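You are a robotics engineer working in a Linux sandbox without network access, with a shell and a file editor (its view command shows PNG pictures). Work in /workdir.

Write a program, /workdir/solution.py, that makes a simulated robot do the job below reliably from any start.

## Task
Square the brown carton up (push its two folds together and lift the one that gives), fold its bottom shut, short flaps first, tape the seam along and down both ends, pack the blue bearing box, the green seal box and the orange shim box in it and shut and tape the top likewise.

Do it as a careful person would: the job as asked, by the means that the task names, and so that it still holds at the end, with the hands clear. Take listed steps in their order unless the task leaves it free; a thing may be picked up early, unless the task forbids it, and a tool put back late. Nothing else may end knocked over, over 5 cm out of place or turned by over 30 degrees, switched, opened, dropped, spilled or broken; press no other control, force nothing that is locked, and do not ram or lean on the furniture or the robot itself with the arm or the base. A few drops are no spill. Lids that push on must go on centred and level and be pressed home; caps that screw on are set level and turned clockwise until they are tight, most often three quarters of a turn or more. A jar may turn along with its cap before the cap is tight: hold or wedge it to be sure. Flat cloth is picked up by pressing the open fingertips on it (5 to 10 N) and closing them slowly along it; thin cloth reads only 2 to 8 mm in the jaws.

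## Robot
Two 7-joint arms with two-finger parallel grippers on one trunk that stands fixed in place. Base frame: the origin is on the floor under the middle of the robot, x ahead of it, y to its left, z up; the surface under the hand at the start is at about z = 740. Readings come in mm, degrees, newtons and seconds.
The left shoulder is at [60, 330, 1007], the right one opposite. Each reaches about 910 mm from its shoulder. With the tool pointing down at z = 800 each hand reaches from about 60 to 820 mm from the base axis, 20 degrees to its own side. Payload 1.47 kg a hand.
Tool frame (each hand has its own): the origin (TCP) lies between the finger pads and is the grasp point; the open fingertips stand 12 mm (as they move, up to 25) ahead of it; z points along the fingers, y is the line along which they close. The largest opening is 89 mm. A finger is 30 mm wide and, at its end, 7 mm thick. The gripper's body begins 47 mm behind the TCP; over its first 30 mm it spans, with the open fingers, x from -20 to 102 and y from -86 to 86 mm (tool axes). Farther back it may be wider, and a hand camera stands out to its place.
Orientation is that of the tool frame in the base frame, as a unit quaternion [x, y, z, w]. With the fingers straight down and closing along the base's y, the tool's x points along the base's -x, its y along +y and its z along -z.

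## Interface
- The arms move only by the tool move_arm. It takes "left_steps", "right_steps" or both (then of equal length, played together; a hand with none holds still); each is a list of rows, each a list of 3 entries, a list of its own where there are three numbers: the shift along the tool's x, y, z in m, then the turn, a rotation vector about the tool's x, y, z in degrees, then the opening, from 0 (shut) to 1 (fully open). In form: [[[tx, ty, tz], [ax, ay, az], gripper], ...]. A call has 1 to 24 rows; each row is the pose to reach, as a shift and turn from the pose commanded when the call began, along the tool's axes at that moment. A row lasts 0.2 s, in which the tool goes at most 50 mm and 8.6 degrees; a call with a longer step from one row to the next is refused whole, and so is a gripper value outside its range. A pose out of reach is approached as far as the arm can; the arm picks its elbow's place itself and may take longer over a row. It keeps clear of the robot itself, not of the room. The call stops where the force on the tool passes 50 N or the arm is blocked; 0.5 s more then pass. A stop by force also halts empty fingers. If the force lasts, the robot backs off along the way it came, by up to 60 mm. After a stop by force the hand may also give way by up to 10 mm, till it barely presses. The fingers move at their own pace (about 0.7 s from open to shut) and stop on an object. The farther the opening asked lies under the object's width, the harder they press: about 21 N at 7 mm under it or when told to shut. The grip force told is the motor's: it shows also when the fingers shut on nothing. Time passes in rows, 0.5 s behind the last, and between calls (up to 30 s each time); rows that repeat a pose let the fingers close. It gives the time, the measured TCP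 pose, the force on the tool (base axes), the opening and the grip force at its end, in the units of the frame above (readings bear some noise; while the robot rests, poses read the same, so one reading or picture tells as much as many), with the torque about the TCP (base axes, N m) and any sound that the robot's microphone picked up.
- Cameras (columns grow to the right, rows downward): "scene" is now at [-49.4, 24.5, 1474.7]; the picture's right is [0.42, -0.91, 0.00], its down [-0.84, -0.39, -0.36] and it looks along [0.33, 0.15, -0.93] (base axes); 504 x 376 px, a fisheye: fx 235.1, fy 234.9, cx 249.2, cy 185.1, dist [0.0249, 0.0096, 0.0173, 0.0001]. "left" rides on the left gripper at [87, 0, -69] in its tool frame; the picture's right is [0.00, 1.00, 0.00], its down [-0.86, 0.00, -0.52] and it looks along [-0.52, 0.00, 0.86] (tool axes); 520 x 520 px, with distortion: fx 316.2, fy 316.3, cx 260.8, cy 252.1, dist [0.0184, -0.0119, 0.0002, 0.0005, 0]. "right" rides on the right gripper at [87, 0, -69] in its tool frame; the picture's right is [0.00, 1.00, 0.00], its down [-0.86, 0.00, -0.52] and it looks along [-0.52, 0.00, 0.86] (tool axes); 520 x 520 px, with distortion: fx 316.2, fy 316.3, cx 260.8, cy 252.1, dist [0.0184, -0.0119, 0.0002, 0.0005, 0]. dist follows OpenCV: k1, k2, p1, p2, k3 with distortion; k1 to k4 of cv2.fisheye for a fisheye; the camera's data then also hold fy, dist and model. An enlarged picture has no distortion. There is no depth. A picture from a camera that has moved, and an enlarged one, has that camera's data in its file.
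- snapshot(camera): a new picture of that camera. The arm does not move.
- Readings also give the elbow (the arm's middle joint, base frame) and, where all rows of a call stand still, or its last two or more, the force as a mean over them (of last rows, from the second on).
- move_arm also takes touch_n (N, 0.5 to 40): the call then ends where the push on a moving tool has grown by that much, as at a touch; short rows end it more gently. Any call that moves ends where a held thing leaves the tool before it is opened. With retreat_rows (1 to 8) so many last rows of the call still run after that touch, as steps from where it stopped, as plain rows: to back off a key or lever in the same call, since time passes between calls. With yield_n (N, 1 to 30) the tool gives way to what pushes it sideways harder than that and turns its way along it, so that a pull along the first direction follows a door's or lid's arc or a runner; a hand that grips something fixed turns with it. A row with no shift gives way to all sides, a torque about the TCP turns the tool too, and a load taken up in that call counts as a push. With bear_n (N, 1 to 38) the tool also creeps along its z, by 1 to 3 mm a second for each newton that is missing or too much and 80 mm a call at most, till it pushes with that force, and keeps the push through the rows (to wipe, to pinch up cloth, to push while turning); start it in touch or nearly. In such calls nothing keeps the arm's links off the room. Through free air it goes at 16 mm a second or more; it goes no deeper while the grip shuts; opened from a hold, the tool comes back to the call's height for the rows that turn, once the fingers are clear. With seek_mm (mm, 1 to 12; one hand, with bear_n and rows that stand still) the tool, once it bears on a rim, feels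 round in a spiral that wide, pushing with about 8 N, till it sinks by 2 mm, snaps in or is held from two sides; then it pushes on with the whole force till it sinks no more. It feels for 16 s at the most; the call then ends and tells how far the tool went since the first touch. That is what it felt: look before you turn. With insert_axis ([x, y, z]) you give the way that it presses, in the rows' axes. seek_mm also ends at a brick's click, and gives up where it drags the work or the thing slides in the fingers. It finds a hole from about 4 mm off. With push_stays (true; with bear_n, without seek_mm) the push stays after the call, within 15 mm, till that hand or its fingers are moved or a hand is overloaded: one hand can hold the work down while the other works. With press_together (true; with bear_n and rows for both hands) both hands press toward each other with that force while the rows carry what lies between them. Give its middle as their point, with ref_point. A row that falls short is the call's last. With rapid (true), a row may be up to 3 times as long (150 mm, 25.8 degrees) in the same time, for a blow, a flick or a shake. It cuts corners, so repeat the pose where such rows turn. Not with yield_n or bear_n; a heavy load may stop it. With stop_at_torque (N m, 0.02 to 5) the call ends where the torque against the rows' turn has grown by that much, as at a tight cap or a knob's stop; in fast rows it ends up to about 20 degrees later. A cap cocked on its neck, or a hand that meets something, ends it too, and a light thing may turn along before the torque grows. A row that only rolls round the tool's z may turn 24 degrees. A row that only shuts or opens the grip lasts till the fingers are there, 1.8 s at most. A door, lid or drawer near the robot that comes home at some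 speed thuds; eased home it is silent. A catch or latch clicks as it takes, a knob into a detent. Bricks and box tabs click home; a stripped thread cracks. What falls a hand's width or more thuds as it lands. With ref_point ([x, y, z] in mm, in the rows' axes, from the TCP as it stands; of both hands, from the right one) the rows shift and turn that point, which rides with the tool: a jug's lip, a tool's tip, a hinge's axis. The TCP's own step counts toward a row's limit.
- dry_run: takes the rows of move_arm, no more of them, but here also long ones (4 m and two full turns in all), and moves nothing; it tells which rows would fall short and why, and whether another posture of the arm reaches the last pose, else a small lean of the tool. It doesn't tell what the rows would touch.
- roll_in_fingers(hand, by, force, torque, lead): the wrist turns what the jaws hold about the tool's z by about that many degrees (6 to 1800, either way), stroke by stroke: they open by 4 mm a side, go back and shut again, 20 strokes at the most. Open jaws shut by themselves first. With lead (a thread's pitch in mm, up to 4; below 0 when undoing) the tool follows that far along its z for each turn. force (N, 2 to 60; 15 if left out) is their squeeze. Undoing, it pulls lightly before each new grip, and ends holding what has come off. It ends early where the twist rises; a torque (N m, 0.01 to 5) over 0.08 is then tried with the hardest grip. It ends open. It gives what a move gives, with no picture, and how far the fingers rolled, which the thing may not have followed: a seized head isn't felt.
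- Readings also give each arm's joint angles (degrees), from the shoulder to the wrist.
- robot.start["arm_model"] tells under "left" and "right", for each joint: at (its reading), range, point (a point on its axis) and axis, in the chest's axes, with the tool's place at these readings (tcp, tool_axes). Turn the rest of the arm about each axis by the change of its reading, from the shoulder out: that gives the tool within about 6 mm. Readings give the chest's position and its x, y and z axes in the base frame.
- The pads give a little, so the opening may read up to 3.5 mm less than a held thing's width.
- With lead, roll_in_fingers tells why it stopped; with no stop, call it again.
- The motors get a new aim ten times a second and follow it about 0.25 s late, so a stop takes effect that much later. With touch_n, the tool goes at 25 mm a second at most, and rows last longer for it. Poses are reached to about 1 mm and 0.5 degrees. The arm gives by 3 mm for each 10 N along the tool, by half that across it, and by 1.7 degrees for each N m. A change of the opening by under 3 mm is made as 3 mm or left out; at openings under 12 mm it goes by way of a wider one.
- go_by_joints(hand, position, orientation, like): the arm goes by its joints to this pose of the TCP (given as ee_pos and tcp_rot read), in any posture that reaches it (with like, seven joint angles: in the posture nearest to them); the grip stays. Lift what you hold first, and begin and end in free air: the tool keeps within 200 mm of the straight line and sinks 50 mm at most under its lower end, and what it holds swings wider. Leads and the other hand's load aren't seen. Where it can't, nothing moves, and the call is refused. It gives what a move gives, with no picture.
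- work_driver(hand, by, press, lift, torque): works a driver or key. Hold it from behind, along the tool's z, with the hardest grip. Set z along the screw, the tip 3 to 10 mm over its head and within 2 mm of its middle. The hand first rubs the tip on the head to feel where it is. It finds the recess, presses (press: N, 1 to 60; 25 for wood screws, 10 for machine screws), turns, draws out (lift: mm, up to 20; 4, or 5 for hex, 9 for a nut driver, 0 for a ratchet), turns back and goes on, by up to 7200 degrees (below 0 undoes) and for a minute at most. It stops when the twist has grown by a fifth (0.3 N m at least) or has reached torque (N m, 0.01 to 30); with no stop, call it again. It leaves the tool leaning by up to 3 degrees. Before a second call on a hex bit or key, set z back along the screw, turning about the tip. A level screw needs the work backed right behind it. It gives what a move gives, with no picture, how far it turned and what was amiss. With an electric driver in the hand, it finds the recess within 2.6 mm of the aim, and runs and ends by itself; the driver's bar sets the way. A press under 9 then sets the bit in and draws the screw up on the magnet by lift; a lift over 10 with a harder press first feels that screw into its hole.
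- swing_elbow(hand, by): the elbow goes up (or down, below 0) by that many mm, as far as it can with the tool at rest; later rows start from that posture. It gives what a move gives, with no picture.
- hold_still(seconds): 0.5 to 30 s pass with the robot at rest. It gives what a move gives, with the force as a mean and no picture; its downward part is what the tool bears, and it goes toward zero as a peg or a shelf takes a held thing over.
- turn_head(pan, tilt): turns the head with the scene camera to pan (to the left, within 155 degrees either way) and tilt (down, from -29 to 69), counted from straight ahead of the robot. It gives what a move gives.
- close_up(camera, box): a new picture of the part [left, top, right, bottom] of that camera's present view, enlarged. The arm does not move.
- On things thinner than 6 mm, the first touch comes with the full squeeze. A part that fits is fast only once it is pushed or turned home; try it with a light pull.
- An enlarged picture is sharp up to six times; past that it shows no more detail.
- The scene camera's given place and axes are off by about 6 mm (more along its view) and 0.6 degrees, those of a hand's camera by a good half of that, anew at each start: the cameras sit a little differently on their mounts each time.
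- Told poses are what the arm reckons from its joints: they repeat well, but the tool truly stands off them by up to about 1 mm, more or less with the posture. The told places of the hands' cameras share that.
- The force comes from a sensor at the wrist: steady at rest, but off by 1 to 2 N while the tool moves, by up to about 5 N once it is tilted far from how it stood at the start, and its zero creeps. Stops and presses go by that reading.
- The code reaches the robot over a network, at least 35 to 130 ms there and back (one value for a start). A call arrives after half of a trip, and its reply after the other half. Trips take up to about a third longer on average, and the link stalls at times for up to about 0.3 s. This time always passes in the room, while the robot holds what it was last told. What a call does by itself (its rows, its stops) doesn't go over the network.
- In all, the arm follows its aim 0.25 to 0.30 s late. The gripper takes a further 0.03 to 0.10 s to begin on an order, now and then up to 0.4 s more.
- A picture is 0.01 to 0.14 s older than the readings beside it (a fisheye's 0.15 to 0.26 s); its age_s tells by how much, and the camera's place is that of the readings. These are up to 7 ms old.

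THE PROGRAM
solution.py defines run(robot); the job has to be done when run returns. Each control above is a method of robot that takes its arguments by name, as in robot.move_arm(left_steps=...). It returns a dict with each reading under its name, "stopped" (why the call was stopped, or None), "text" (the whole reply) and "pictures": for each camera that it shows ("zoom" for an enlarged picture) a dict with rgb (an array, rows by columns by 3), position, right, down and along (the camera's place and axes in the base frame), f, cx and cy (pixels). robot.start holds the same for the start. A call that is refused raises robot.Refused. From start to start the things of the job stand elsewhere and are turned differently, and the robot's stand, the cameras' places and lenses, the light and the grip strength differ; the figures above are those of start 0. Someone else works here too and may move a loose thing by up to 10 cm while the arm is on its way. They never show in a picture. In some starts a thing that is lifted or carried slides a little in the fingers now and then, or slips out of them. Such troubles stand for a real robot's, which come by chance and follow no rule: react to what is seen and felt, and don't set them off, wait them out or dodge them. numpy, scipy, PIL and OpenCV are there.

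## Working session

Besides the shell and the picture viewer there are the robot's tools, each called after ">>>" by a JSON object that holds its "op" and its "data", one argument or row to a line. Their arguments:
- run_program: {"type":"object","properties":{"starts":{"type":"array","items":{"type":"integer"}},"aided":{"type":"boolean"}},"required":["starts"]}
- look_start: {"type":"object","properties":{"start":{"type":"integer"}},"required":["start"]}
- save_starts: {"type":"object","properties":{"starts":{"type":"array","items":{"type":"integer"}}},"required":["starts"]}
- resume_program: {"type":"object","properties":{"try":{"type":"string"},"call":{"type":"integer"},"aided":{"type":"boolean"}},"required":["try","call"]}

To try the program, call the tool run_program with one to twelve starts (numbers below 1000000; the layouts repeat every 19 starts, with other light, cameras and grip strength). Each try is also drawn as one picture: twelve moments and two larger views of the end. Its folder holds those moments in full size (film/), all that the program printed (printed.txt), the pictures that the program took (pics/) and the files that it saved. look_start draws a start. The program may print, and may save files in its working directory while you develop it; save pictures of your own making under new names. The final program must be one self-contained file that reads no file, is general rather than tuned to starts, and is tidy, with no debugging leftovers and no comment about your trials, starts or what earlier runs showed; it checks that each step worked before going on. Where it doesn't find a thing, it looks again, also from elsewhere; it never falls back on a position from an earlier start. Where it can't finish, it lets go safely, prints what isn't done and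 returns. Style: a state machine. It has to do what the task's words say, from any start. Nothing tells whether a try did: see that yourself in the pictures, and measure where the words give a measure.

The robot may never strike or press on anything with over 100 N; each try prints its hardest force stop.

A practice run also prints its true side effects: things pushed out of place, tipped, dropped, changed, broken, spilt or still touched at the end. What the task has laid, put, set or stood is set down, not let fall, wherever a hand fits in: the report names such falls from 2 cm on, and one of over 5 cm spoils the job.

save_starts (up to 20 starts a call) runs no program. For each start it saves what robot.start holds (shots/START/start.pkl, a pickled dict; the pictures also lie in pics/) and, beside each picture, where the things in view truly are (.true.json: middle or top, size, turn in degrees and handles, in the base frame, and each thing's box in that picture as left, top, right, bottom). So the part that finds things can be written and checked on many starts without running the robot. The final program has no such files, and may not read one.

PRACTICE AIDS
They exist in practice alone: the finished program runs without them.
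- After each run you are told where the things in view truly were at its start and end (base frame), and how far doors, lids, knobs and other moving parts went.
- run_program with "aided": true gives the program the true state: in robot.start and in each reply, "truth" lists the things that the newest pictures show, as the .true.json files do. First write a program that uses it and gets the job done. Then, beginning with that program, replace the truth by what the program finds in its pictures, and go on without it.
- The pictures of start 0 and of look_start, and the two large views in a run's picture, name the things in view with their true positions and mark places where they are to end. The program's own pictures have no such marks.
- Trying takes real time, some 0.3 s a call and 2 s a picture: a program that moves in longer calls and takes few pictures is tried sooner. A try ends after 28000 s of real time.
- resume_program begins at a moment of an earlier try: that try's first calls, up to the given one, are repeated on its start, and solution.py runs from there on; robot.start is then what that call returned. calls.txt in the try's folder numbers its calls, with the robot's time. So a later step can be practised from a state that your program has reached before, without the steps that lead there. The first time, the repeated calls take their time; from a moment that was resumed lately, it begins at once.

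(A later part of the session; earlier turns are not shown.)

```bash
cd /workdir && cat src/d_poses.py
```

```text
# ---------------------------------------------------------------- poses of the hands

PARK = (Pose(np.array([440.0, 250.0, 1120.0]), axes(-UP, heading(0)), 1),
        Pose(np.array([430.0, -400.0, 1150.0]), axes(-UP, heading(0)), 1))
HINGE = {"bottom": TABLE + LONG_FLAP + WALL, "top": TABLE + WALL + 5}     # of the upper flaps, while that side is up
FRONT_TO_MIDDLE = 75.0      # along the flat carton, from the wall that stays on the table to its middle


def overhead(x, y, z):
    """The hand's camera looks straight down at a point."""
    return Pose(np.array([x - 40.0, y, z]), leaning(heading(0), 31), 1)


def at_ends(place, reach, z):
    """Both hands stand off the carton's ends and look at it."""
    u = heading(place.yaw)
    return [Pose(at(place, z) - d * reach, leaning(d, 20), 1) for d in (u, -u)]


def pressing(place, z):
    """Both hands' fingertips on the flat carton, on a line through its middle."""
    u = heading(place.yaw)
    return [tips_on(at(place, z) - d * 95, UP, leaning(d, 12), 0.35) for d in (u, -u)]


def squaring(place, opened, squeeze):
    """The fingertips on the two folds while the walls stand at an angle; past 40 the whole carton rocks."""
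    u = heading(place.yaw)
    rocked = np.interp(opened, [40, 90, 135], [0, 25, 53]) if opened > 0 else np.interp(-opened, [95, 104, 128, 134], [4, 15, 44, 52])
    rise = abs(opened) - rocked
    pivot = at(place, TABLE + CARD) + u * 110
    high = np.interp(abs(opened), [20, 70], [0, 1])
    left = pivot + 220 * (UP * sin(rocked) - u * cos(rocked)) - (1 - high) * UP * 0.9 - high * u * 3
    right = pivot + 150 * (UP * sin(rise) + u * cos(rise)) + high * (u * 3 - UP * 6)
    return [edge_at(left + u * squeeze, leaning(u, max(6, rise - 62)), 0.55),
            edge_at(right - u * squeeze, leaning(-u, 6), 0.55)]


def clamping(place, z, roll, squeeze):
    """The open fingertips on the middles of both end walls."""
    u, up = heading(place.yaw), UP * cos(roll) + heading(place.yaw + 90) * sin(roll)
    return [edge_at(at(place, z) - d * (LENGTH / 2 - squeeze), axes(d * sin(32) - up * cos(32), -d), 0.8)
            for d in (u, -u)]


def on_flap(hinge, inward, angle, radius, R, grip, gap):
    """The fingertips on the outside of a flap that is folded in by an angle."""
    normal, along = UP * sin(angle) - inward * cos(angle), inward * sin(angle) + UP * cos(angle)
    return tips_on(hinge + along * radius, normal, R, grip, gap + CARD / 2)


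def on_short_flaps(place, z, angle, gap=0):
    u, lean = heading(place.yaw), np.interp(angle, [0, 60, 135, 170], [25, 18, 8, 0])
    return [on_flap(at(place, z) - d * (LENGTH - CARD) / 2, d, angle, 50, leaning(d, lean), 0.3, gap) for d in (u, -u)]


def on_long_flaps(place, z, angle, gap=0):
    lean = np.interp(angle, [0, 60], [8, 22])
    return [on_flap(at(place, z) - heading(yaw) * (WIDTH - CARD) / 2, heading(yaw), angle, 56,
                    leaning(heading(yaw + 45), lean), 0, gap) for yaw in (place.yaw - 90, place.yaw + 90)]


def both_raised(pair, by):
    return [raised(pose, by) for pose in pair]


# ---------------------------------------------------------------- the small boxes

GRIP_DEPTH = 14.0
# In the order of packing: the box's middle and the camera's bearing in the carton's axes, and how far toward
# the camera the fingers take the box.  The hand fits into the carton only on a slant.
PACKING = {"green": (-56, -21, 42, 19), "orange": (61, -26, 135, 19), "blue": (11, 27, -52, 12)}
Grip = namedtuple("Grip", "turn offset lean")     # the camera stands `turn` degrees from the box's length


def extent(box, yaw):
    return (box.size[0] * abs(cos(yaw - box.yaw)) + box.size[1] * abs(sin(yaw - box.yaw))) / 2


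def gap(a, b):
    """The room between two footprints; below zero where they overlap."""
    return max(abs((at(a, 0) - at(b, 0)) @ heading(yaw)) - extent(a, yaw) - extent(b, yaw)
               for yaw in (a.yaw, a.yaw + 90, b.yaw, b.yaw + 90))


def across(box, grip):
    return box.size[0] if grip.turn % 180 else box.size[1]


def on_box(box, grip, floor, spare=None):
    """The hand on a box that stands on `floor`: gripping it, or with so many mm to spare."""
    toward, width = heading(box.yaw + grip.turn), across(box, grip)
    z = floor + box.size[2] - GRIP_DEPTH + 15 * abs(sin(grip.lean))
    pose = tips_at(at(box, z) + toward * grip.offset, leaning(-toward, grip.lean), width / FULL_OPENING)
    return pose._replace(grip=min(1, (width + (-8 if spare is None else spare)) / FULL_OPENING))


def finger_room(box, grip, others):
    """The least room that the open fingers have beside other things."""
    yaw = box.yaw + grip.turn
    middles = [at(box, 0) + heading(yaw) * grip.offset + heading(yaw + side) * (across(box, grip) / 2 + 10)
               for side in (90, -90)]
    return min((gap(Box(*middle[:2], yaw, (32 + abs(grip.lean), 10)), other) for middle in middles for other in others),
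               default=math.inf)


def above(pose, z):
    """A pose at a height over another, drawn in where the left arm would not reach."""
    out = pose.p[:2] - pose.R[:2, 2] * 200 - (60, 330)
    p = pose.p[:2] - unit(out) * max(0, np.linalg.norm(out) - 640)
    return pose._replace(p=np.array([*p, z]))


def drag_path(flat, goal):
    """Places on the flat carton's way; its far corner never swings out toward the leaflet."""
    def depth(place):
        return extent(Box(*place, (FLAT_LENGTH, FLAT_WIDTH)), 0)
    shares = np.linspace(0, 1, 7)
    return [place._replace(x=place.x + depth(flat) * (1 - f) + depth(goal) * f - depth(place))
            for f, place in zip(shares, [between(flat, goal, f) for f in shares])]


# ---------------------------------------------------------------- the tape gun

GUN_STAND = Place(590.0, -482.0, 60.0)      # where it lies between uses
GUN_GRIP = np.array([0.0, 4.0, 7.0])        # the handle in the jaws: along x, along z, pitch
ROLLER_TO_GRIP = np.array([-183.0, -33.0, 0.0])     # toward the nose, away from the roll, along the roller


def on_gun(place, tilt=0):
    """The hand on the gun's handle, the camera over its tail; tilted, the gun stands on the rim of its roll."""
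    nose = heading(place.yaw)
    turn = rotation(nose, -tilt)
    handle = posed(np.array([[-42.0, HANDLE_Y, max(GUN_MIDDLE * cos(tilt), 24 * cos(tilt) + 82 * sin(tilt))]]),
                   on_table(place))[0]
    return Pose(handle + turn @ UP * GUN_GRIP[1], turn @ leaning(nose, GUN_GRIP[2]), 0)


def on_gun_reversed(place):
    return on_gun(place)._replace(R=axes(-UP, heading(place.yaw)))


def gun_lift():
    """From the gun's stand into the air.  The table bears it till its weight can no longer twist it in the jaws."""
    ahead = heading(GUN_STAND.yaw - 78)
    aloft = Pose(np.array([620.0, -440.0, 1020.0]), rotation(ahead, 80) @ axes(ahead, UP), 0)
    return [on_gun(GUN_STAND, tilt) for tilt in (0, 10, 20, 30, 40, 50, 62)] + [aloft]


def taping(place, top, held, along, up, tilt):
    """The gun's roller at a point over the seam's line, its nose pointing down and by `tilt` backward."""
    way = -heading(place.yaw)
    nose, side = -UP * cos(tilt) - way * sin(tilt), way * cos(tilt) - UP * sin(tilt)
    gun = np.column_stack([nose, side, np.cross(nose, side)])
    tool = axes(np.array([sin(held[2]), 0, cos(held[2])]), np.array([-1.0, 0, 0]))
    return Pose(at(place, top + up) + way * along + gun @ (ROLLER_TO_GRIP - tool @ [held[0], 0, held[1]]), gun @ tool, 0)
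```

```bash
cd /workdir && cat src/e_job.py
```

```text
# ---------------------------------------------------------------- the job

class Job:
    """Each state looks, acts, checks, and returns the name of the next state."""

    def __init__(self, robot):
        self.body = Body(robot)
        self.eyes = Eyes(self.body)
        self.side = "bottom"        # the side of the carton that is being shut
        self.home = None            # where the carton is worked on
        self.flat = self.carton = self.gun = self.gun_home = None
        self.boxes = {}             # those on the table
        self.packed = []
        self.way_back = []          # poses on which the hand that holds something can lay it down

    # ---- looking

    def search(self, name, find, x, y):
        """Looks for a thing from the head, first around a point, then from above with each hand."""
        self.lift_hands()
        self.body.prepare_both([PARK])
        for spot in ((x, y), (540, 230), (520, -90), (570, -450)):
            found = find(self.eyes.scene(*spot))
            if found:
                return found
        for hand, y in (("left", 280), ("left", 40), ("right", -200), ("right", -450)):
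            self.body.prepare(**{hand: [overhead(580, y, 1080)]})
            found = find(self.eyes.hand(hand))
            if found:
                return found
        raise Trouble(f"the {name} is nowhere to be seen")

    def search_box(self, colour):
        self.boxes[colour] = self.search(f"{colour} box", lambda view: find_box(view, colour, self.gun), 540, 230)

    def outline_from_ends(self, solids, place):
        sights = [(view, view.mask("brown")) for view in map(self.eyes.hand, HANDS)]
        found, quality = best_fit(sights, solids, [place], (24, 24, 0, 9))
        if quality < 0.55:
            starts = [Place(place.x + x, place.y + y, place.yaw + turn)
                      for x in range(-100, 101, 50) for y in range(-100, 101, 50) for turn in (-25, 0, 25)]
            found, quality = best_fit(sights, solids, starts, (30, 30, 0, 14))
        return found if quality > 0.45 else None

    def see_flat(self):
        for _ in range(3):
            expected = self.flat
            self.body.prepare_both([at_ends(expected._replace(yaw=-90), 200, 950)])
            self.flat = self.outline_from_ends(FLAT, expected) or self.search("carton", find_flat, *expected[:2])
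            if apart(self.flat, expected) < 30:
                return self.flat
        raise Trouble("the flat carton does not stay where it is seen")

    def see_carton(self, solids, z=1010):
        """Where the erected carton is, if it has the shape of these solids."""
        for _ in range(3):
            expected = self.carton
            self.body.prepare_both([at_ends(expected, 213, z)])
            found = self.outline_from_ends(solids, expected)
            self.carton = found or self.search("carton", lambda view: find_erected(view, solids, expected), *expected[:2])
            if found and apart(found, expected) < 30:
                return found
        raise Trouble("the carton does not stay where it is seen")

    def see_standing(self, short, long):
        return self.see_carton(standing(HINGE[self.side], short, long), HINGE[self.side] + 100)

    def see_gun(self, grip):
        """The right hand comes to hover over the gun's handle."""
        for _ in range(4):
            expected = self.gun
            pose = grip(expected)._replace(grip=1)
            self.body.prepare(right=[raised(pose, 215), pose] + (gun_lift() if grip is on_gun else []))
            found = find_gun(self.eyes.hand("right"))
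            self.gun = found or self.search("tape gun", find_gun, *expected[:2])
            if found and apart(found, expected) < 25:
                return found
        raise Trouble("the tape gun does not stay where it is seen")

    # ---- shared moves

    def lift_hands(self, z=1000):
        low = {hand: [raised(pose, z - pose.p[2])] for hand, pose in self.body.pose.items() if pose.p[2] < z - 5}
        if low:
            self.body.move(**low)

    def close_on(self, hand, grip, width, name):
        self.body.set_grip(hand, grip)
        if not width - 5 < self.body.width(hand) < width + 3:
            self.body.set_grip(hand, min(1, (max(width, self.body.width(hand)) + 12) / FULL_OPENING))
            raise Trouble(f"the fingers did not close on the {name}")
        self.body.holds[hand] = self.body.width(hand)

    def release(self, hand, grip):
        self.body.holds[hand] = False
        self.body.set_grip(hand, grip)

    def reach_down(self, hand, pose, name):
        """The open fingers go down round a thing, gently."""
        self.body.move(**{hand: [raised(pose, 45)]}, dwell=1)
        if self.body.move(**{hand: [pose]}, step=5, touch=5):
            raise Trouble(f"a finger touched down beside the {name}")

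    def clamp_and_carry(self, goal, heights, turn=False, lift=6):
        """Both hands clamp the end walls and take the carton to a place; a turn rolls it over by a quarter."""
        start, body = self.carton, self.body

        def hold(f, squeeze, up=0):
            z = heights[0] * cos(90 * f) + heights[1] * sin(90 * f) if turn else heights[0]
            return clamping(between(start, goal, f), TABLE + z + up, 90 * f - 45 if turn else 0, squeeze)

        way = [hold(f, 4, lift) for f in np.linspace(0, 1, 13 if turn else 7)]
        come, leave = [hold(0, -50, 60), hold(0, -25)], [hold(1, -35), hold(1, -55, 60)]
        z = max(body.pose["left"].p[2], 950)
        body.prepare_both([at_ends(start, 213, z)] + come + way + leave + [at_ends(goal, 213, z)])
        body.both(come)
        body.both([hold(0, -7)], step=10)
        body.both([hold(0, 4)], step=2.5, dwell=2)
        pinch = (body.force("right") - body.force("left")) @ heading(start.yaw) / 2
        if pinch > 1:
            body.both(way, step=12)
            body.both([hold(1, 4)], step=3, dwell=1)
            self.carton = goal
        else:
            leave = [hold(0, -35), hold(0, -55, 60)]
        body.both([hold(pinch > 1, -10)], step=3)
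        body.both(leave, step=25)
        self.lift_hands(950)
        if pinch <= 1:
            raise Trouble("the hands did not get hold of the carton")

    # ---- the small boxes

    def work_area(self):
        """Footprints that the carton and the low parts of the hands will cover."""
        area = [Box(self.home.x, -60, 0, (290, 440))]
        if self.flat:
            area += [Box(*place, (FLAT_LENGTH + 30, FLAT_WIDTH + 30)) for place in drag_path(self.flat, self.flat_home())]
        return area

    def free_slot(self, colour, grip):
        """The nearest place for a box that is well clear of the work and of the other boxes."""
        box, others = self.boxes[colour], [other for name, other in self.boxes.items() if name != colour]
        slots = [Box(x, y, -grip.turn, box.size) for x in range(460, 651, 10) for y in range(220, 381, 10)]
        slots = [slot for slot in slots if all(gap(slot, area) > 12 for area in self.work_area())
                 and all(gap(slot, other) > 28 for other in others)]
        if not slots:
            raise Trouble(f"there is no free place for the {colour} box")
        return min(slots, key=lambda slot: 0.5 * apart(slot, box) + apart(slot, (560, 240)))

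    def box_way(self, colour, grips, onward):
        """The first grip that has room and that the arm can follow through, with its poses, or None."""
        box = self.boxes[colour]
        others = [other for name, other in self.boxes.items() if name != colour]
        others += [Box(*self.flat, (FLAT_LENGTH, FLAT_WIDTH))] if self.flat and box.size[2] < 28 else []
        for grip in sorted(grips, key=lambda grip: abs(grip.lean) - min(8, finger_room(box, grip, others))):
            if finger_room(box, grip, others) > 1:
                pose = on_box(box, grip, TABLE, FULL_OPENING)
                path = [above(pose, 985), above(pose, 890), raised(pose, 45), pose] + onward(box, grip)
                path.append(above(path[-1], 985))
                if self.body.plan("left", path)[0] < 10:
                    return grip, path
        return None

    def take_box(self, colour, grips, onward):
        """Grips a box; returns the grip, or None if none of these will do."""
        for _ in range(4):
            expected, way = self.boxes[colour], self.box_way(colour, grips(self.boxes[colour]), onward)
            if way is None:
                return None
            grip, path = way
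            self.body.prepare(left=path)
            self.body.move(left=path[1:2], dwell=1)
            box = find_box(self.eyes.hand("left"), colour, self.gun)
            if box is None:
                self.search_box(colour)
                continue
            period = 90 if box.size[0] == box.size[1] else 180
            box = self.boxes[colour] = box._replace(yaw=expected.yaw + wrap(box.yaw - expected.yaw, period))
            if box.size == expected.size and apart(box, expected) < 15 and abs(box.yaw - expected.yaw) < 12:
                self.reach_down("left", on_box(box, grip, TABLE, 11), f"{colour} box")
                self.close_on("left", on_box(box, grip, TABLE).grip, across(box, grip), f"{colour} box")
                self.way_back = [above(on_box(box, grip, TABLE), 985), on_box(box, grip, TABLE)]
                return grip
            self.body.move(left=path[:1])
        raise Trouble(f"the {colour} box does not stay where it is seen")

    def set_down(self, pose, spare):
        """Lowers the held box till it stands, and lets go."""
        if self.body.move(left=[raised(pose, -6)], step=5, touch=4) and self.body.pose["left"].p[2] > pose.p[2] + 12:
            raise Trouble("the box met something on its way down")
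        self.release("left", min(1, (self.body.width("left") + spare) / FULL_OPENING))

    def move_box(self, colour):
        """Sets a box on a free place; False if it can't be gripped as things lie."""
        def grips(box):
            return [Grip(turn, 0, lean) for turn in (0, 180, 90, 270) for lean in (0, 20, -20)]

        def onward(box, grip):
            end = on_box(self.free_slot(colour, grip), grip, TABLE)
            return [raised(on_box(box, grip, TABLE), 46), raised(end, 46), raised(end, 10), end]

        grip = self.take_box(colour, grips, onward)
        if grip is None:
            return False
        path, slot = onward(self.boxes[colour], grip), self.free_slot(colour, grip)
        self.body.move(left=path[:-1], step=25)
        self.boxes[colour], self.way_back = slot, [path[1], path[-1]]
        self.set_down(path[-1], 14)
        self.body.move(left=[above(self.body.pose["left"], 985)])
        return True

    # ---- states

    def survey(self):
        self.eyes.aim_head(0, 50)
        self.gun = self.gun_home = self.search("tape gun", find_gun, 570, -450)
        rough = self.search("carton", find_flat, 520, -90)
        depth = free_depth(self.eyes.scene(650, -50))
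        for colour in BOX_SIZES:
            self.search_box(colour)
        self.body.prepare(left=[overhead(660, 130, 1075)], right=[overhead(660, -300, 1075)])
        self.flat = self.outline_from_ends(FLAT, rough) or rough
        error = at(rough, 0) - at(self.flat, 0)
        if np.linalg.norm(error) < 35:
            self.eyes.scene_error += error
            depth -= error[0]
            self.boxes = {colour: box._replace(x=box.x - error[0], y=box.y - error[1]) for colour, box in self.boxes.items()}
        self.home = Place(min(495, depth - 165), -30, -90)
        return "park_gun"

    def flat_home(self):
        return self.home._replace(y=self.home.y - FRONT_TO_MIDDLE)

    def slide_gun(self, goal):
        """Slides the gun over the table; a grip from the nose's side keeps the wrist off its stop."""
        start = self.see_gun(on_gun_reversed)
        goal = goal()
        self.reach_down("right", on_gun_reversed(start)._replace(grip=0.5), "tape gun")
        self.close_on("right", 0, 22, "tape gun")
        self.way_back = []
        self.body.move(right=[on_gun_reversed(between(start, goal, f)) for f in (0.5, 1)], step=20, turn=6, dwell=1)
        self.gun = goal
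        self.release("right", 0.5)
        self.body.move(right=[raised(self.body.pose["right"], 215)])
        found = self.see_gun(on_gun_reversed)
        return apart(found, goal) < 20 and abs(wrap(found.yaw - goal.yaw)) < 10

    def park_gun(self):
        def stand():
            if apart(self.gun, GUN_STAND) > 1:
                self.gun_home = self.gun
            return GUN_STAND
        self.slide_gun(stand)
        return "clear"

    def clear(self):
        """Moves the boxes that are in the way."""
        blocking = [colour for colour, box in self.boxes.items() if any(gap(box, area) < 0 for area in self.work_area())]
        if not blocking:
            return "align"
        if not any(self.move_box(colour) for colour in sorted(blocking, key=lambda colour: -self.boxes[colour].y)):
            if not any(self.move_box(colour) for colour in self.boxes if colour not in blocking):
                raise Trouble("a box that is in the way can't be gripped")
        return "clear"

    def align(self):
        """Drags the flat carton, pressed under the fingertips, to lie square before the robot."""
        flat, goal, body = self.see_flat(), self.flat_home(), self.body
        turn = wrap(goal.yaw - flat.yaw)
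        if apart(flat, goal) < 15 and abs(turn) < 5:
            return "square"
        way = drag_path(flat, goal)
        way = way[:1 + int(6 * min(1, 48 / max(1, abs(turn))))]
        skew = -90 - (way[0].yaw + way[-1].yaw) / 2
        lines = [place._replace(yaw=place.yaw + skew) for place in way]
        body.prepare_both([pressing(lines[0], 930)] + [pressing(line, TABLE) for line in lines] + [pressing(lines[-1], 930)])
        body.both([pressing(lines[0], TABLE + 25)])
        for z in (4, 2.5, 1, -0.5, -2):
            body.both([pressing(lines[0], TABLE + z)], step=4, dwell=2)
            if min(body.force(hand)[2] for hand in HANDS) > 6:
                break
        body.both([pressing(line, TABLE + z) for line in lines[1:]], step=12, turn=4, dwell=1)
        self.flat = way[-1]
        body.both([pressing(lines[-1], TABLE + 20)], step=8)
        self.lift_hands(930)
        return "align"

    def square(self):
        """Pushes the folds together, lifts the one that gives, and bends the creases well past square."""
        flat, body = self.flat, self.body
        u = heading(flat.yaw)
        place = Place(*(at(flat, 0) - u * FRONT_TO_MIDDLE)[:2], flat.yaw)
        rising = [squaring(place, *step) for step in ((5, 11), (8, 11), (12, 11), (16, 11), (20, 9))]
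        lifting = [squaring(place, *step) for step in ((25, 6), (30, 4), (35, 3), (40, 2))]
        bending = [squaring(place, angle, 2) for angle in np.linspace(45, 134, 12)]
        easing = [squaring(place, -angle, 2) for angle in (128, 120, 112, 104, 98, 95)]
        outside = squaring(place, 2, -9)
        body.prepare_both([at_ends(flat, 200, 950), outside] + lifting + bending + easing)
        body.both([both_raised(outside, 15)])
        body.both([outside], step=4)
        body.both([squaring(place, 2, 11)], step=3, dwell=2)
        body.both(rising, step=5)
        body.both(lifting, step=7)
        body.both(bending, step=12, turn=4, dwell=12)
        body.both(easing, step=12, turn=4, dwell=2)
        left, right = easing[-1]
        body.move(left=[left._replace(p=left.p - u * 9)], step=2)
        body.move(left=[left._replace(p=left.p - u * 30 + UP * 20)],
                  right=[right._replace(p=right.p + u * 8 + UP * 10), right._replace(p=right.p + u * 30 + UP * 20)], step=4)
        self.lift_hands(950)
        self.carton, self.flat = place, None
        return "stand"

    def stand(self):
        """Turns the squared carton bottom up."""
        self.see_carton(LYING)
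        self.clamp_and_carry(self.home, (WIDTH / 2, FLAT_WIDTH / 2), turn=True, lift=10)
        return "fold_short"

    def fold(self, poses, angles, back):
        place, z, body = self.carton, HINGE[self.side], self.body
        near, u = poses(place, z, 0, 20), heading(place.yaw)
        come = [[pose._replace(p=pose.p - d * 130) for pose, d in zip(near, (u, -u))], near]
        push = [poses(place, z, angle) for angle in angles]
        leave = [poses(place, z, angle, 3) for angle in back]
        body.prepare_both([at_ends(place, 213, z + 100)] + come + push + leave)
        body.both(come)
        body.both(push, step=10, dwell=4)
        felt = min(np.linalg.norm(body.force(hand)) for hand in HANDS)
        body.both(leave, step=10)
        body.both([both_raised(leave[-1], 70)], step=25)
        return felt

    def fold_short(self):
        """Folds the short flaps far down inside, so that they spring back no further than level."""
        self.see_standing(0, 0)
        if self.fold(on_short_flaps, np.linspace(0, 163, 13), np.linspace(150, 65, 7)) < 1:
            raise Trouble("a short flap was not felt")
        return "fold_long"

    def fold_long(self):
        self.see_standing(90, 0)
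        if self.fold(on_long_flaps, (0, 10, 20, 30, 45, 55, 65, 75, 82, 88, 94), (85, 70, 55, 40, 30)) < 1:
            raise Trouble("a long flap was not felt")
        return "turn_to_gun"

    def clamp_height(self):
        return [HINGE[self.side] - TABLE - (48 if self.side == "bottom" else 35)]

    def turn_to_gun(self):
        """Sets the carton on the slant at which the right arm can draw the gun over it."""
        found, goal = self.see_standing(90, 50), Place(self.home.x, 5, -60)
        if apart(found, goal) < 15 and abs(found.yaw - goal.yaw) < 5:
            return "tape"
        self.clamp_and_carry(goal, self.clamp_height(), lift=3)
        return "turn_to_gun"

    def tape(self):
        """The left hand holds the flaps down while the right one draws the gun up one end, over and down the other."""
        place, top, body = self.carton, HINGE[self.side] + 2, self.body
        way, far = -heading(place.yaw), heading(place.yaw + 90)

        def on_seam(up, grip):
            return tips_on(at(place, top + up) + way * 55, UP, leaning(-way, 25), grip)

        def beside_seam(along, out, up):
            return tips_on(at(place, top + up) + way * along + far * out, UP, leaning(-heading(place.yaw + 100), 30), 0.5)

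        def draw(*points, **options):
            body.move(right=[taping(place, top, held, *point) for point in points], **options)

        aside = beside_seam(200, 120, 90)
        first_hold = [on_seam(30, 0.75), on_seam(15, 0.65), on_seam(3, 0.55), on_seam(-6, 0.55)]
        body.prepare(left=[on_seam(90, 0.75), first_hold[-1], aside, beside_seam(60, 58, -6), aside])
        body.move(left=[on_seam(50, 0.75)])
        body.move(left=first_hold, step=4, dwell=2)
        if body.force("left")[2] < 2:
            raise Trouble("the flaps were not felt under the left hand")
        held = self.take_gun(taping(place, top, GUN_GRIP, -190, 60, -35))

        draw((-150, 40, -30), (-150, -55, -40), (-135, -55, -40))
        for along in (-116, -114, -112, -110):
            draw((along, -55, -40), step=4, dwell=2)
            body.heard = ""
            draw((along, -25, -40), step=5, dwell=1)
            if "rip" in body.heard:
                break
            draw((-135, -25, -40), (-135, -55, -40), step=15)
        else:
            raise Trouble("the tape does not take hold")
        draw((along, -4, -40), step=5)
        draw((-119, 8, -35), (-115, 14, -25), (-105, 14, -15), step=3, dwell=2)
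        draw((-100, 9, -10), step=3, dwell=2)
        draw((-60, 9, 5), (-28, 9, 9), step=6, dwell=2)
        body.move(left=[raised(body.pose["left"], 15)], step=4)
        body.move(left=[on_seam(60, 0.55)._replace(p=on_seam(60, 0.55).p + way * 30), aside])
        for point in ((40, 9, 20), (70, 9, 32)):
            body.raise_elbow("right")
            draw(point, step=8)
        body.raise_elbow("right")
        draw((100, 9, 45), step=8)
        draw((110, 10, 55), step=4, turn=3, dwell=1)
        body.move(left=[beside_seam(60, 98, 50), beside_seam(60, 58, 15)])
        body.move(left=[beside_seam(60, 58, -6)], step=4, dwell=2)
        draw((120, 8, 57), (124, 2, 58), (122, -6, 58), (116, -12, 58), step=3, dwell=2)
        draw((116, -60, 58), step=5, dwell=2)
        body.heard = ""
        for tilt in (50, 44, 38):
            draw((120, -60, tilt), turn=2, dwell=2)
        draw((160, -60, 38), step=6, dwell=2)
        cut = "snap" in body.heard
        body.move(left=[beside_seam(60, 78, 40), aside])
        draw((160, 40, 38), (113, 70, 38))
        for point in ((0, 70, 10), (-113, 70, -15), (-190, 60, -35)):
            body.raise_elbow("right")
            draw(point)
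        body.raise_elbow("right")
        self.lay_gun_down()
        if not cut:
            raise Trouble("the tape was not heard to part")
        return "check_tape"

    def take_gun(self, ready):
        """Lifts the gun to a pose; returns how its handle sits in the jaws by then."""
        body = self.body
        found = self.see_gun(on_gun)
        self.reach_down("right", on_gun(found)._replace(grip=0.5), "tape gun")
        self.close_on("right", 0, 22, "tape gun")
        self.way_back = []
        first = handle_in_jaws(self.eyes.hand("right"), body.measured("right"))
        lift = gun_lift()
        body.move(right=lift[:1], step=20, turn=6)
        self.gun = GUN_STAND
        body.raise_elbow("right")
        self.way_back = [ready] + lift[::-1]
        body.move(right=lift[1:] + [ready])
        body.raise_elbow("right")
        now = handle_in_jaws(self.eyes.hand("right"), body.measured("right"))
        return GUN_GRIP if first is None or now is None else GUN_GRIP + now - first

    def lay_gun_down(self):
        self.body.move(right=self.way_back, dwell=1)
        self.release("right", 0.5)
        self.body.move(right=[raised(self.body.pose["right"], 215)])

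    def check_tape(self):
        self.see_standing(90, 90)
        return "turn_upright" if self.side == "bottom" else "return_gun"

    def turn_upright(self):
        """Squares the carton to the robot again and rolls it onto its side."""
        if abs(self.carton.yaw - self.home.yaw) > 8 or apart(self.carton, self.home) > 25:
            self.clamp_and_carry(self.home, self.clamp_height())
            self.see_standing(90, 90)
        self.clamp_and_carry(self.home, (FLAT_WIDTH / 2, WIDTH / 2), turn=True, lift=10)
        return "set_on_bottom"

    def set_on_bottom(self):
        self.see_carton(ON_ITS_SIDE)
        self.clamp_and_carry(self.home, (WIDTH / 2, WALL / 2 + 6), turn=True, lift=10)
        self.side = "top"
        return "pack"

    def pack(self):
        colour = next((colour for colour in PACKING if colour not in self.packed), None)
        if colour is None:
            return "fold_short"
        place, body = self.see_standing(0, 0), self.body
        x, y, bearing, offset = PACKING[colour]

        def grips(box):
            return [Grip(turn, offset, 0) for turn in range(0, 360, 90 if box.size[0] == box.size[1] else 180)]

        def onward(box, grip):
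            inside = Box(*posed(np.array([[x, y, 0]]), on_table(place))[0, :2], place.yaw + bearing - grip.turn, box.size)
            end = on_box(inside, grip, TABLE + 2 * CARD)
            return [above(on_box(box, grip, TABLE), 965), above(end, 965), above(end, 935), end]

        self.lift_hands(985)
        body.prepare(right=[PARK[1]])
        grip = self.take_box(colour, grips, onward)
        if grip is None:
            if not self.move_box(colour):
                raise Trouble(f"the {colour} box can't be gripped")
            return "pack"
        path = onward(self.boxes[colour], grip)
        body.move(left=path[:-1], step=30, dwell=1)
        self.way_back = [path[1]] + self.way_back
        self.set_down(path[-1], 8)
        body.move(left=[above(body.pose["left"], 985)], step=20)
        del self.boxes[colour]
        self.packed.append(colour)
        return "pack"

    def return_gun(self):
        self.lift_hands()
        self.body.prepare(left=[PARK[0]])
        return "hands_clear" if self.slide_gun(lambda: self.gun_home) else "return_gun"

    def hands_clear(self):
        self.lift_hands()
        self.body.prepare_both([PARK])
        return "done"

    # ---- after trouble

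    def let_go(self):
        """Lays down what a hand holds and takes both hands up out of the way."""
        body = self.body
        if body.holds["left"]:
            body.move(left=[above(body.pose["left"], self.way_back[0].p[2])], step=20)
            body.move(left=self.way_back[:-1] + [raised(self.way_back[-1], 15)], step=30)
            self.set_down(self.way_back[-1], 14)
        for hand in HANDS:
            if not body.holds[hand]:
                pose = body.pose[hand]
                body.move(**{hand: [pose._replace(p=pose.p - pose.R[:, 2] * 40)]}, step=10)
        if body.holds["right"]:
            if self.way_back:
                body.move(right=[raised(body.pose["right"], 80)], step=20)
            self.way_back = self.way_back or [body.pose["right"]]
            self.lay_gun_down()
        self.lift_hands()


def work(job, state):
    visits = Counter()
    while state != "done":
        visits[state, job.side] += 1
        if visits[state, job.side] > 8:
            print(f"Not done: the job stopped at '{state}', on the carton's {job.side}.")
            return
        try:
            state = getattr(job, state)()
        except Trouble as trouble:
            print(f"{state}: {trouble}")
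            visits[state, job.side] += 1
            try:
                job.let_go()
            except Trouble as another:
                print(f"letting go: {another}")
    print("Done: the carton is packed and taped.")


def run(robot):
    work(Job(robot), "survey")
```

```bash
cd /workdir && cat dev/wrap.py dev/build.py dev/tile.py dev/film.py && python3 dev/tile.py runs/035_start14/pics/020_right.png runs/035_start14/pics/022_right.png runs/035_start14/pics/017_right.png runs/035_start14/pics/059_right.png -c 2 -s 520
```

```text
# ================= development wrapper
import pickle as _pk, traceback as _tb
_LOG=open('log.txt','w',buffering=1); _T={}; _N=[0]
def log(*a): print(_N[0],*a,file=_LOG)
def _r(v): return '('+','.join('%d'%round(x) for x in v)+')'
_call=Body.call
def _call2(s,name,**k):
    try: r=_call(s,name,**k)
    finally: _N[0]+=1
    for t in r.get('truth',[]): _T[t['name']]=t
    if name in('move_arm','go_by_joints','swing_elbow'):
        hs=[h for h in HANDS if h+'_steps' in k or k.get('hand')==h]
        w=s.arms['left'].elbow_out(s.joints('left'))
        log('   ',name[:2],*[h[0]+_r(s.measured(h).p)+' F'+_r(s.force(h))+' w%.0f'%s.width(h)+(' q'+_r(s.joints(h)) if name!='move_arm' else '') for h in hs],'WALL%d'%w if w>406 else '',(r['stopped'] or '')[:70],r.get('heard') or '',*[l.strip()[:110] for l in r['text'].split('\n') if 'out of reach' in l or 'would meet' in l])
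    return r
Body.call=_call2
def _truth():
    c=_T.get('brown carton'); b=_T.get('brown carton back wall'); o=''
    if c and b: o='C'+_r((np.array(c['centre'])+b['centre'])/2)+' %d/%d'%(c['yaw'],c['tilt'])
    return o+' '+' '.join(n.split()[2][0]+n.split()[3][0].upper()+'%d'%t['now'] for n,t in sorted(_T.items()) if 'now' in t and abs(t['now'])>1.5 and n.split()[2:4] not in(['back','wall'],['right','wall']))
_bf=best_fit; _last=[None]
def best_fit(*a):
    _last[0]=_bf(*a); return _last[0]
_ofe=Job.outline_from_ends
def _ofe2(s,solids,place):
    r=_ofe(s,solids,place); log('  see',_r(place),'->',_r(_last[0][0]),'%.2f'%_last[0][1],_truth()); return r
Job.outline_from_ends=_ofe2
def _wrapfind(f,name):
    def g(view,*a):
        r=f(view,*a); t=next((t for n,t in _T.items() if n.startswith(name or a[0])),None)
        log('  find',name or a[0],r and _r(r[:3]),r and r[3:] or '',t and _r([*t['centre'],t['yaw'],t['tilt']])); return r
    return g
find_box=_wrapfind(find_box,None); find_gun=_wrapfind(find_gun,'red tape')
_hij=handle_in_jaws
def handle_in_jaws(*a):
    r=_hij(*a); log('  jaws',None if r is None else r.round(1)); return r
_KEEP=lambda j:{k:v for k,v in vars(j).items() if k not in('body','eyes')}
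class _Spy:
    def __init__(s,job): s.job=job
    def __getattr__(s,name):
        f=getattr(s.job,name)
        if not callable(f): return f
        def g():
            j=s.job; log('STATE',name,j.side,j.body.reply.get('clock'))
            st={k:(tuple(v) if isinstance(v,tuple) else {a:tuple(b) for a,b in v.items()} if isinstance(v,dict) else v) for k,v in _KEEP(j).items() if k!='way_back'}
            _pk.dump((name,st,j.eyes.mounts,j.eyes.scene_error),open('state%d.pkl'%_N[0],'wb'))
            if name==STOP[0] and j.side==STOP[1]: return 'done'
            try: return f()
            except Trouble as e: log('TROUBLE',e); raise
        return g
STOP=(None,None); RESUME=None
#SETTINGS
def run(robot):
    state='survey'
    if RESUME: robot.start['arm_model']=MODEL['arm_model']
    job=Job(robot)
    if RESUME:
        state,st,job.eyes.mounts,job.eyes.scene_error=_pk.loads(RESUME)
        for k,v in st.items(): setattr(job,k,{a:Box(*b) for a,b in v.items()} if k=='boxes' else Place(*v) if isinstance(v,tuple) and len(v)==3 else v)
        job.eyes.aim_head(0,50)
    work(_Spy(job),state); log('END',job.body.reply.get('clock'),job.eyes.mounts.keys())
"""build.py [final] [resume=run:call] [stop=state:side]"""
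import sys,glob,py_compile
s=''.join(open(f).read() for f in sorted(glob.glob('/workdir/src/[a-e]_*.py')))
A=dict((a.split('=')+[''])[:2] for a in sys.argv[1:])
if 'final' not in A:
    x=''
    if 'resume' in A:
        r,c=A['resume'].split(':'); d=glob.glob(f'/workdir/runs/{r}*')[0]
        x+=open('/workdir/dev/model.py').read()+'\nRESUME=%r; _N[0]=%s\n'%(open(f'{d}/state{c}.pkl','rb').read(),A.get('n',c))
    if 'stop' in A: x+='STOP=%r\n'%(tuple(A['stop'].split(':')),)
    if 'extra' in A: x+=open(A['extra']).read()
    s+=open('/workdir/dev/wrap.py').read().replace('#SETTINGS',x)
open('/workdir/solution.py','w').write(s); py_compile.compile('/workdir/solution.py',doraise=True)
import sys, glob
from PIL import Image, ImageDraw
def tile(files,out,cols=3,size=None):
    ims=[Image.open(f).convert('RGB') for f in files]
    if size: ims=[i.resize((int(i.width*size/max(i.size)),int(i.height*size/max(i.size))),Image.LANCZOS) for i in ims]
    w=max(i.width for i in ims);h=max(i.height for i in ims)
    cols=min(cols,len(ims)); rows=(len(ims)+cols-1)//cols
    W=Image.new('RGB',(w*cols,h*rows))
    for k,(i,f) in enumerate(zip(ims,files)):
        W.paste(i,(w*(k%cols),h*(k//cols)))
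        d=ImageDraw.Draw(W); d.rectangle([w*(k%cols),h*(k//cols),w*(k%cols)+110,h*(k//cols)+12],fill='black'); d.text((w*(k%cols)+2,h*(k//cols)),f.split('/')[-1][:-4],fill='yellow')
    W.save(out)
if __name__=='__main__':
    import argparse
    a=argparse.ArgumentParser(); a.add_argument('files',nargs='+'); a.add_argument('-c',type=int,default=3); a.add_argument('-s',type=int); a.add_argument('-o',default='/tmp/t.png')
    a=a.parse_args(); tile(a.files,a.o,a.c,a.s)
import sys,glob
from PIL import Image, ImageDraw
d=sorted(glob.glob('/workdir/runs/*'))[-1]
a,b=int(sys.argv[1]),int(sys.argv[2])
fs=sorted(glob.glob(d+'/film/*'))[a:b]
box=tuple(int(x) for x in sys.argv[3].split(',')) if len(sys.argv)>3 else (120,40,520,340)
w,h=box[2]-box[0],box[3]-box[1]; k=480/w
cols=min(3,len(fs)); W=Image.new('RGB',(480*cols,int(h*k)*((len(fs)+cols-1)//cols)))
for i,f in enumerate(fs):
    m=Image.open(f).crop(box).resize((480,int(h*k)),Image.LANCZOS); ImageDraw.Draw(m).text((2,2),f.split('/')[-1],fill='yellow'); W.paste(m,(480*(i%cols),int(h*k)*(i//cols)))
W.save('/tmp/t.png')
```

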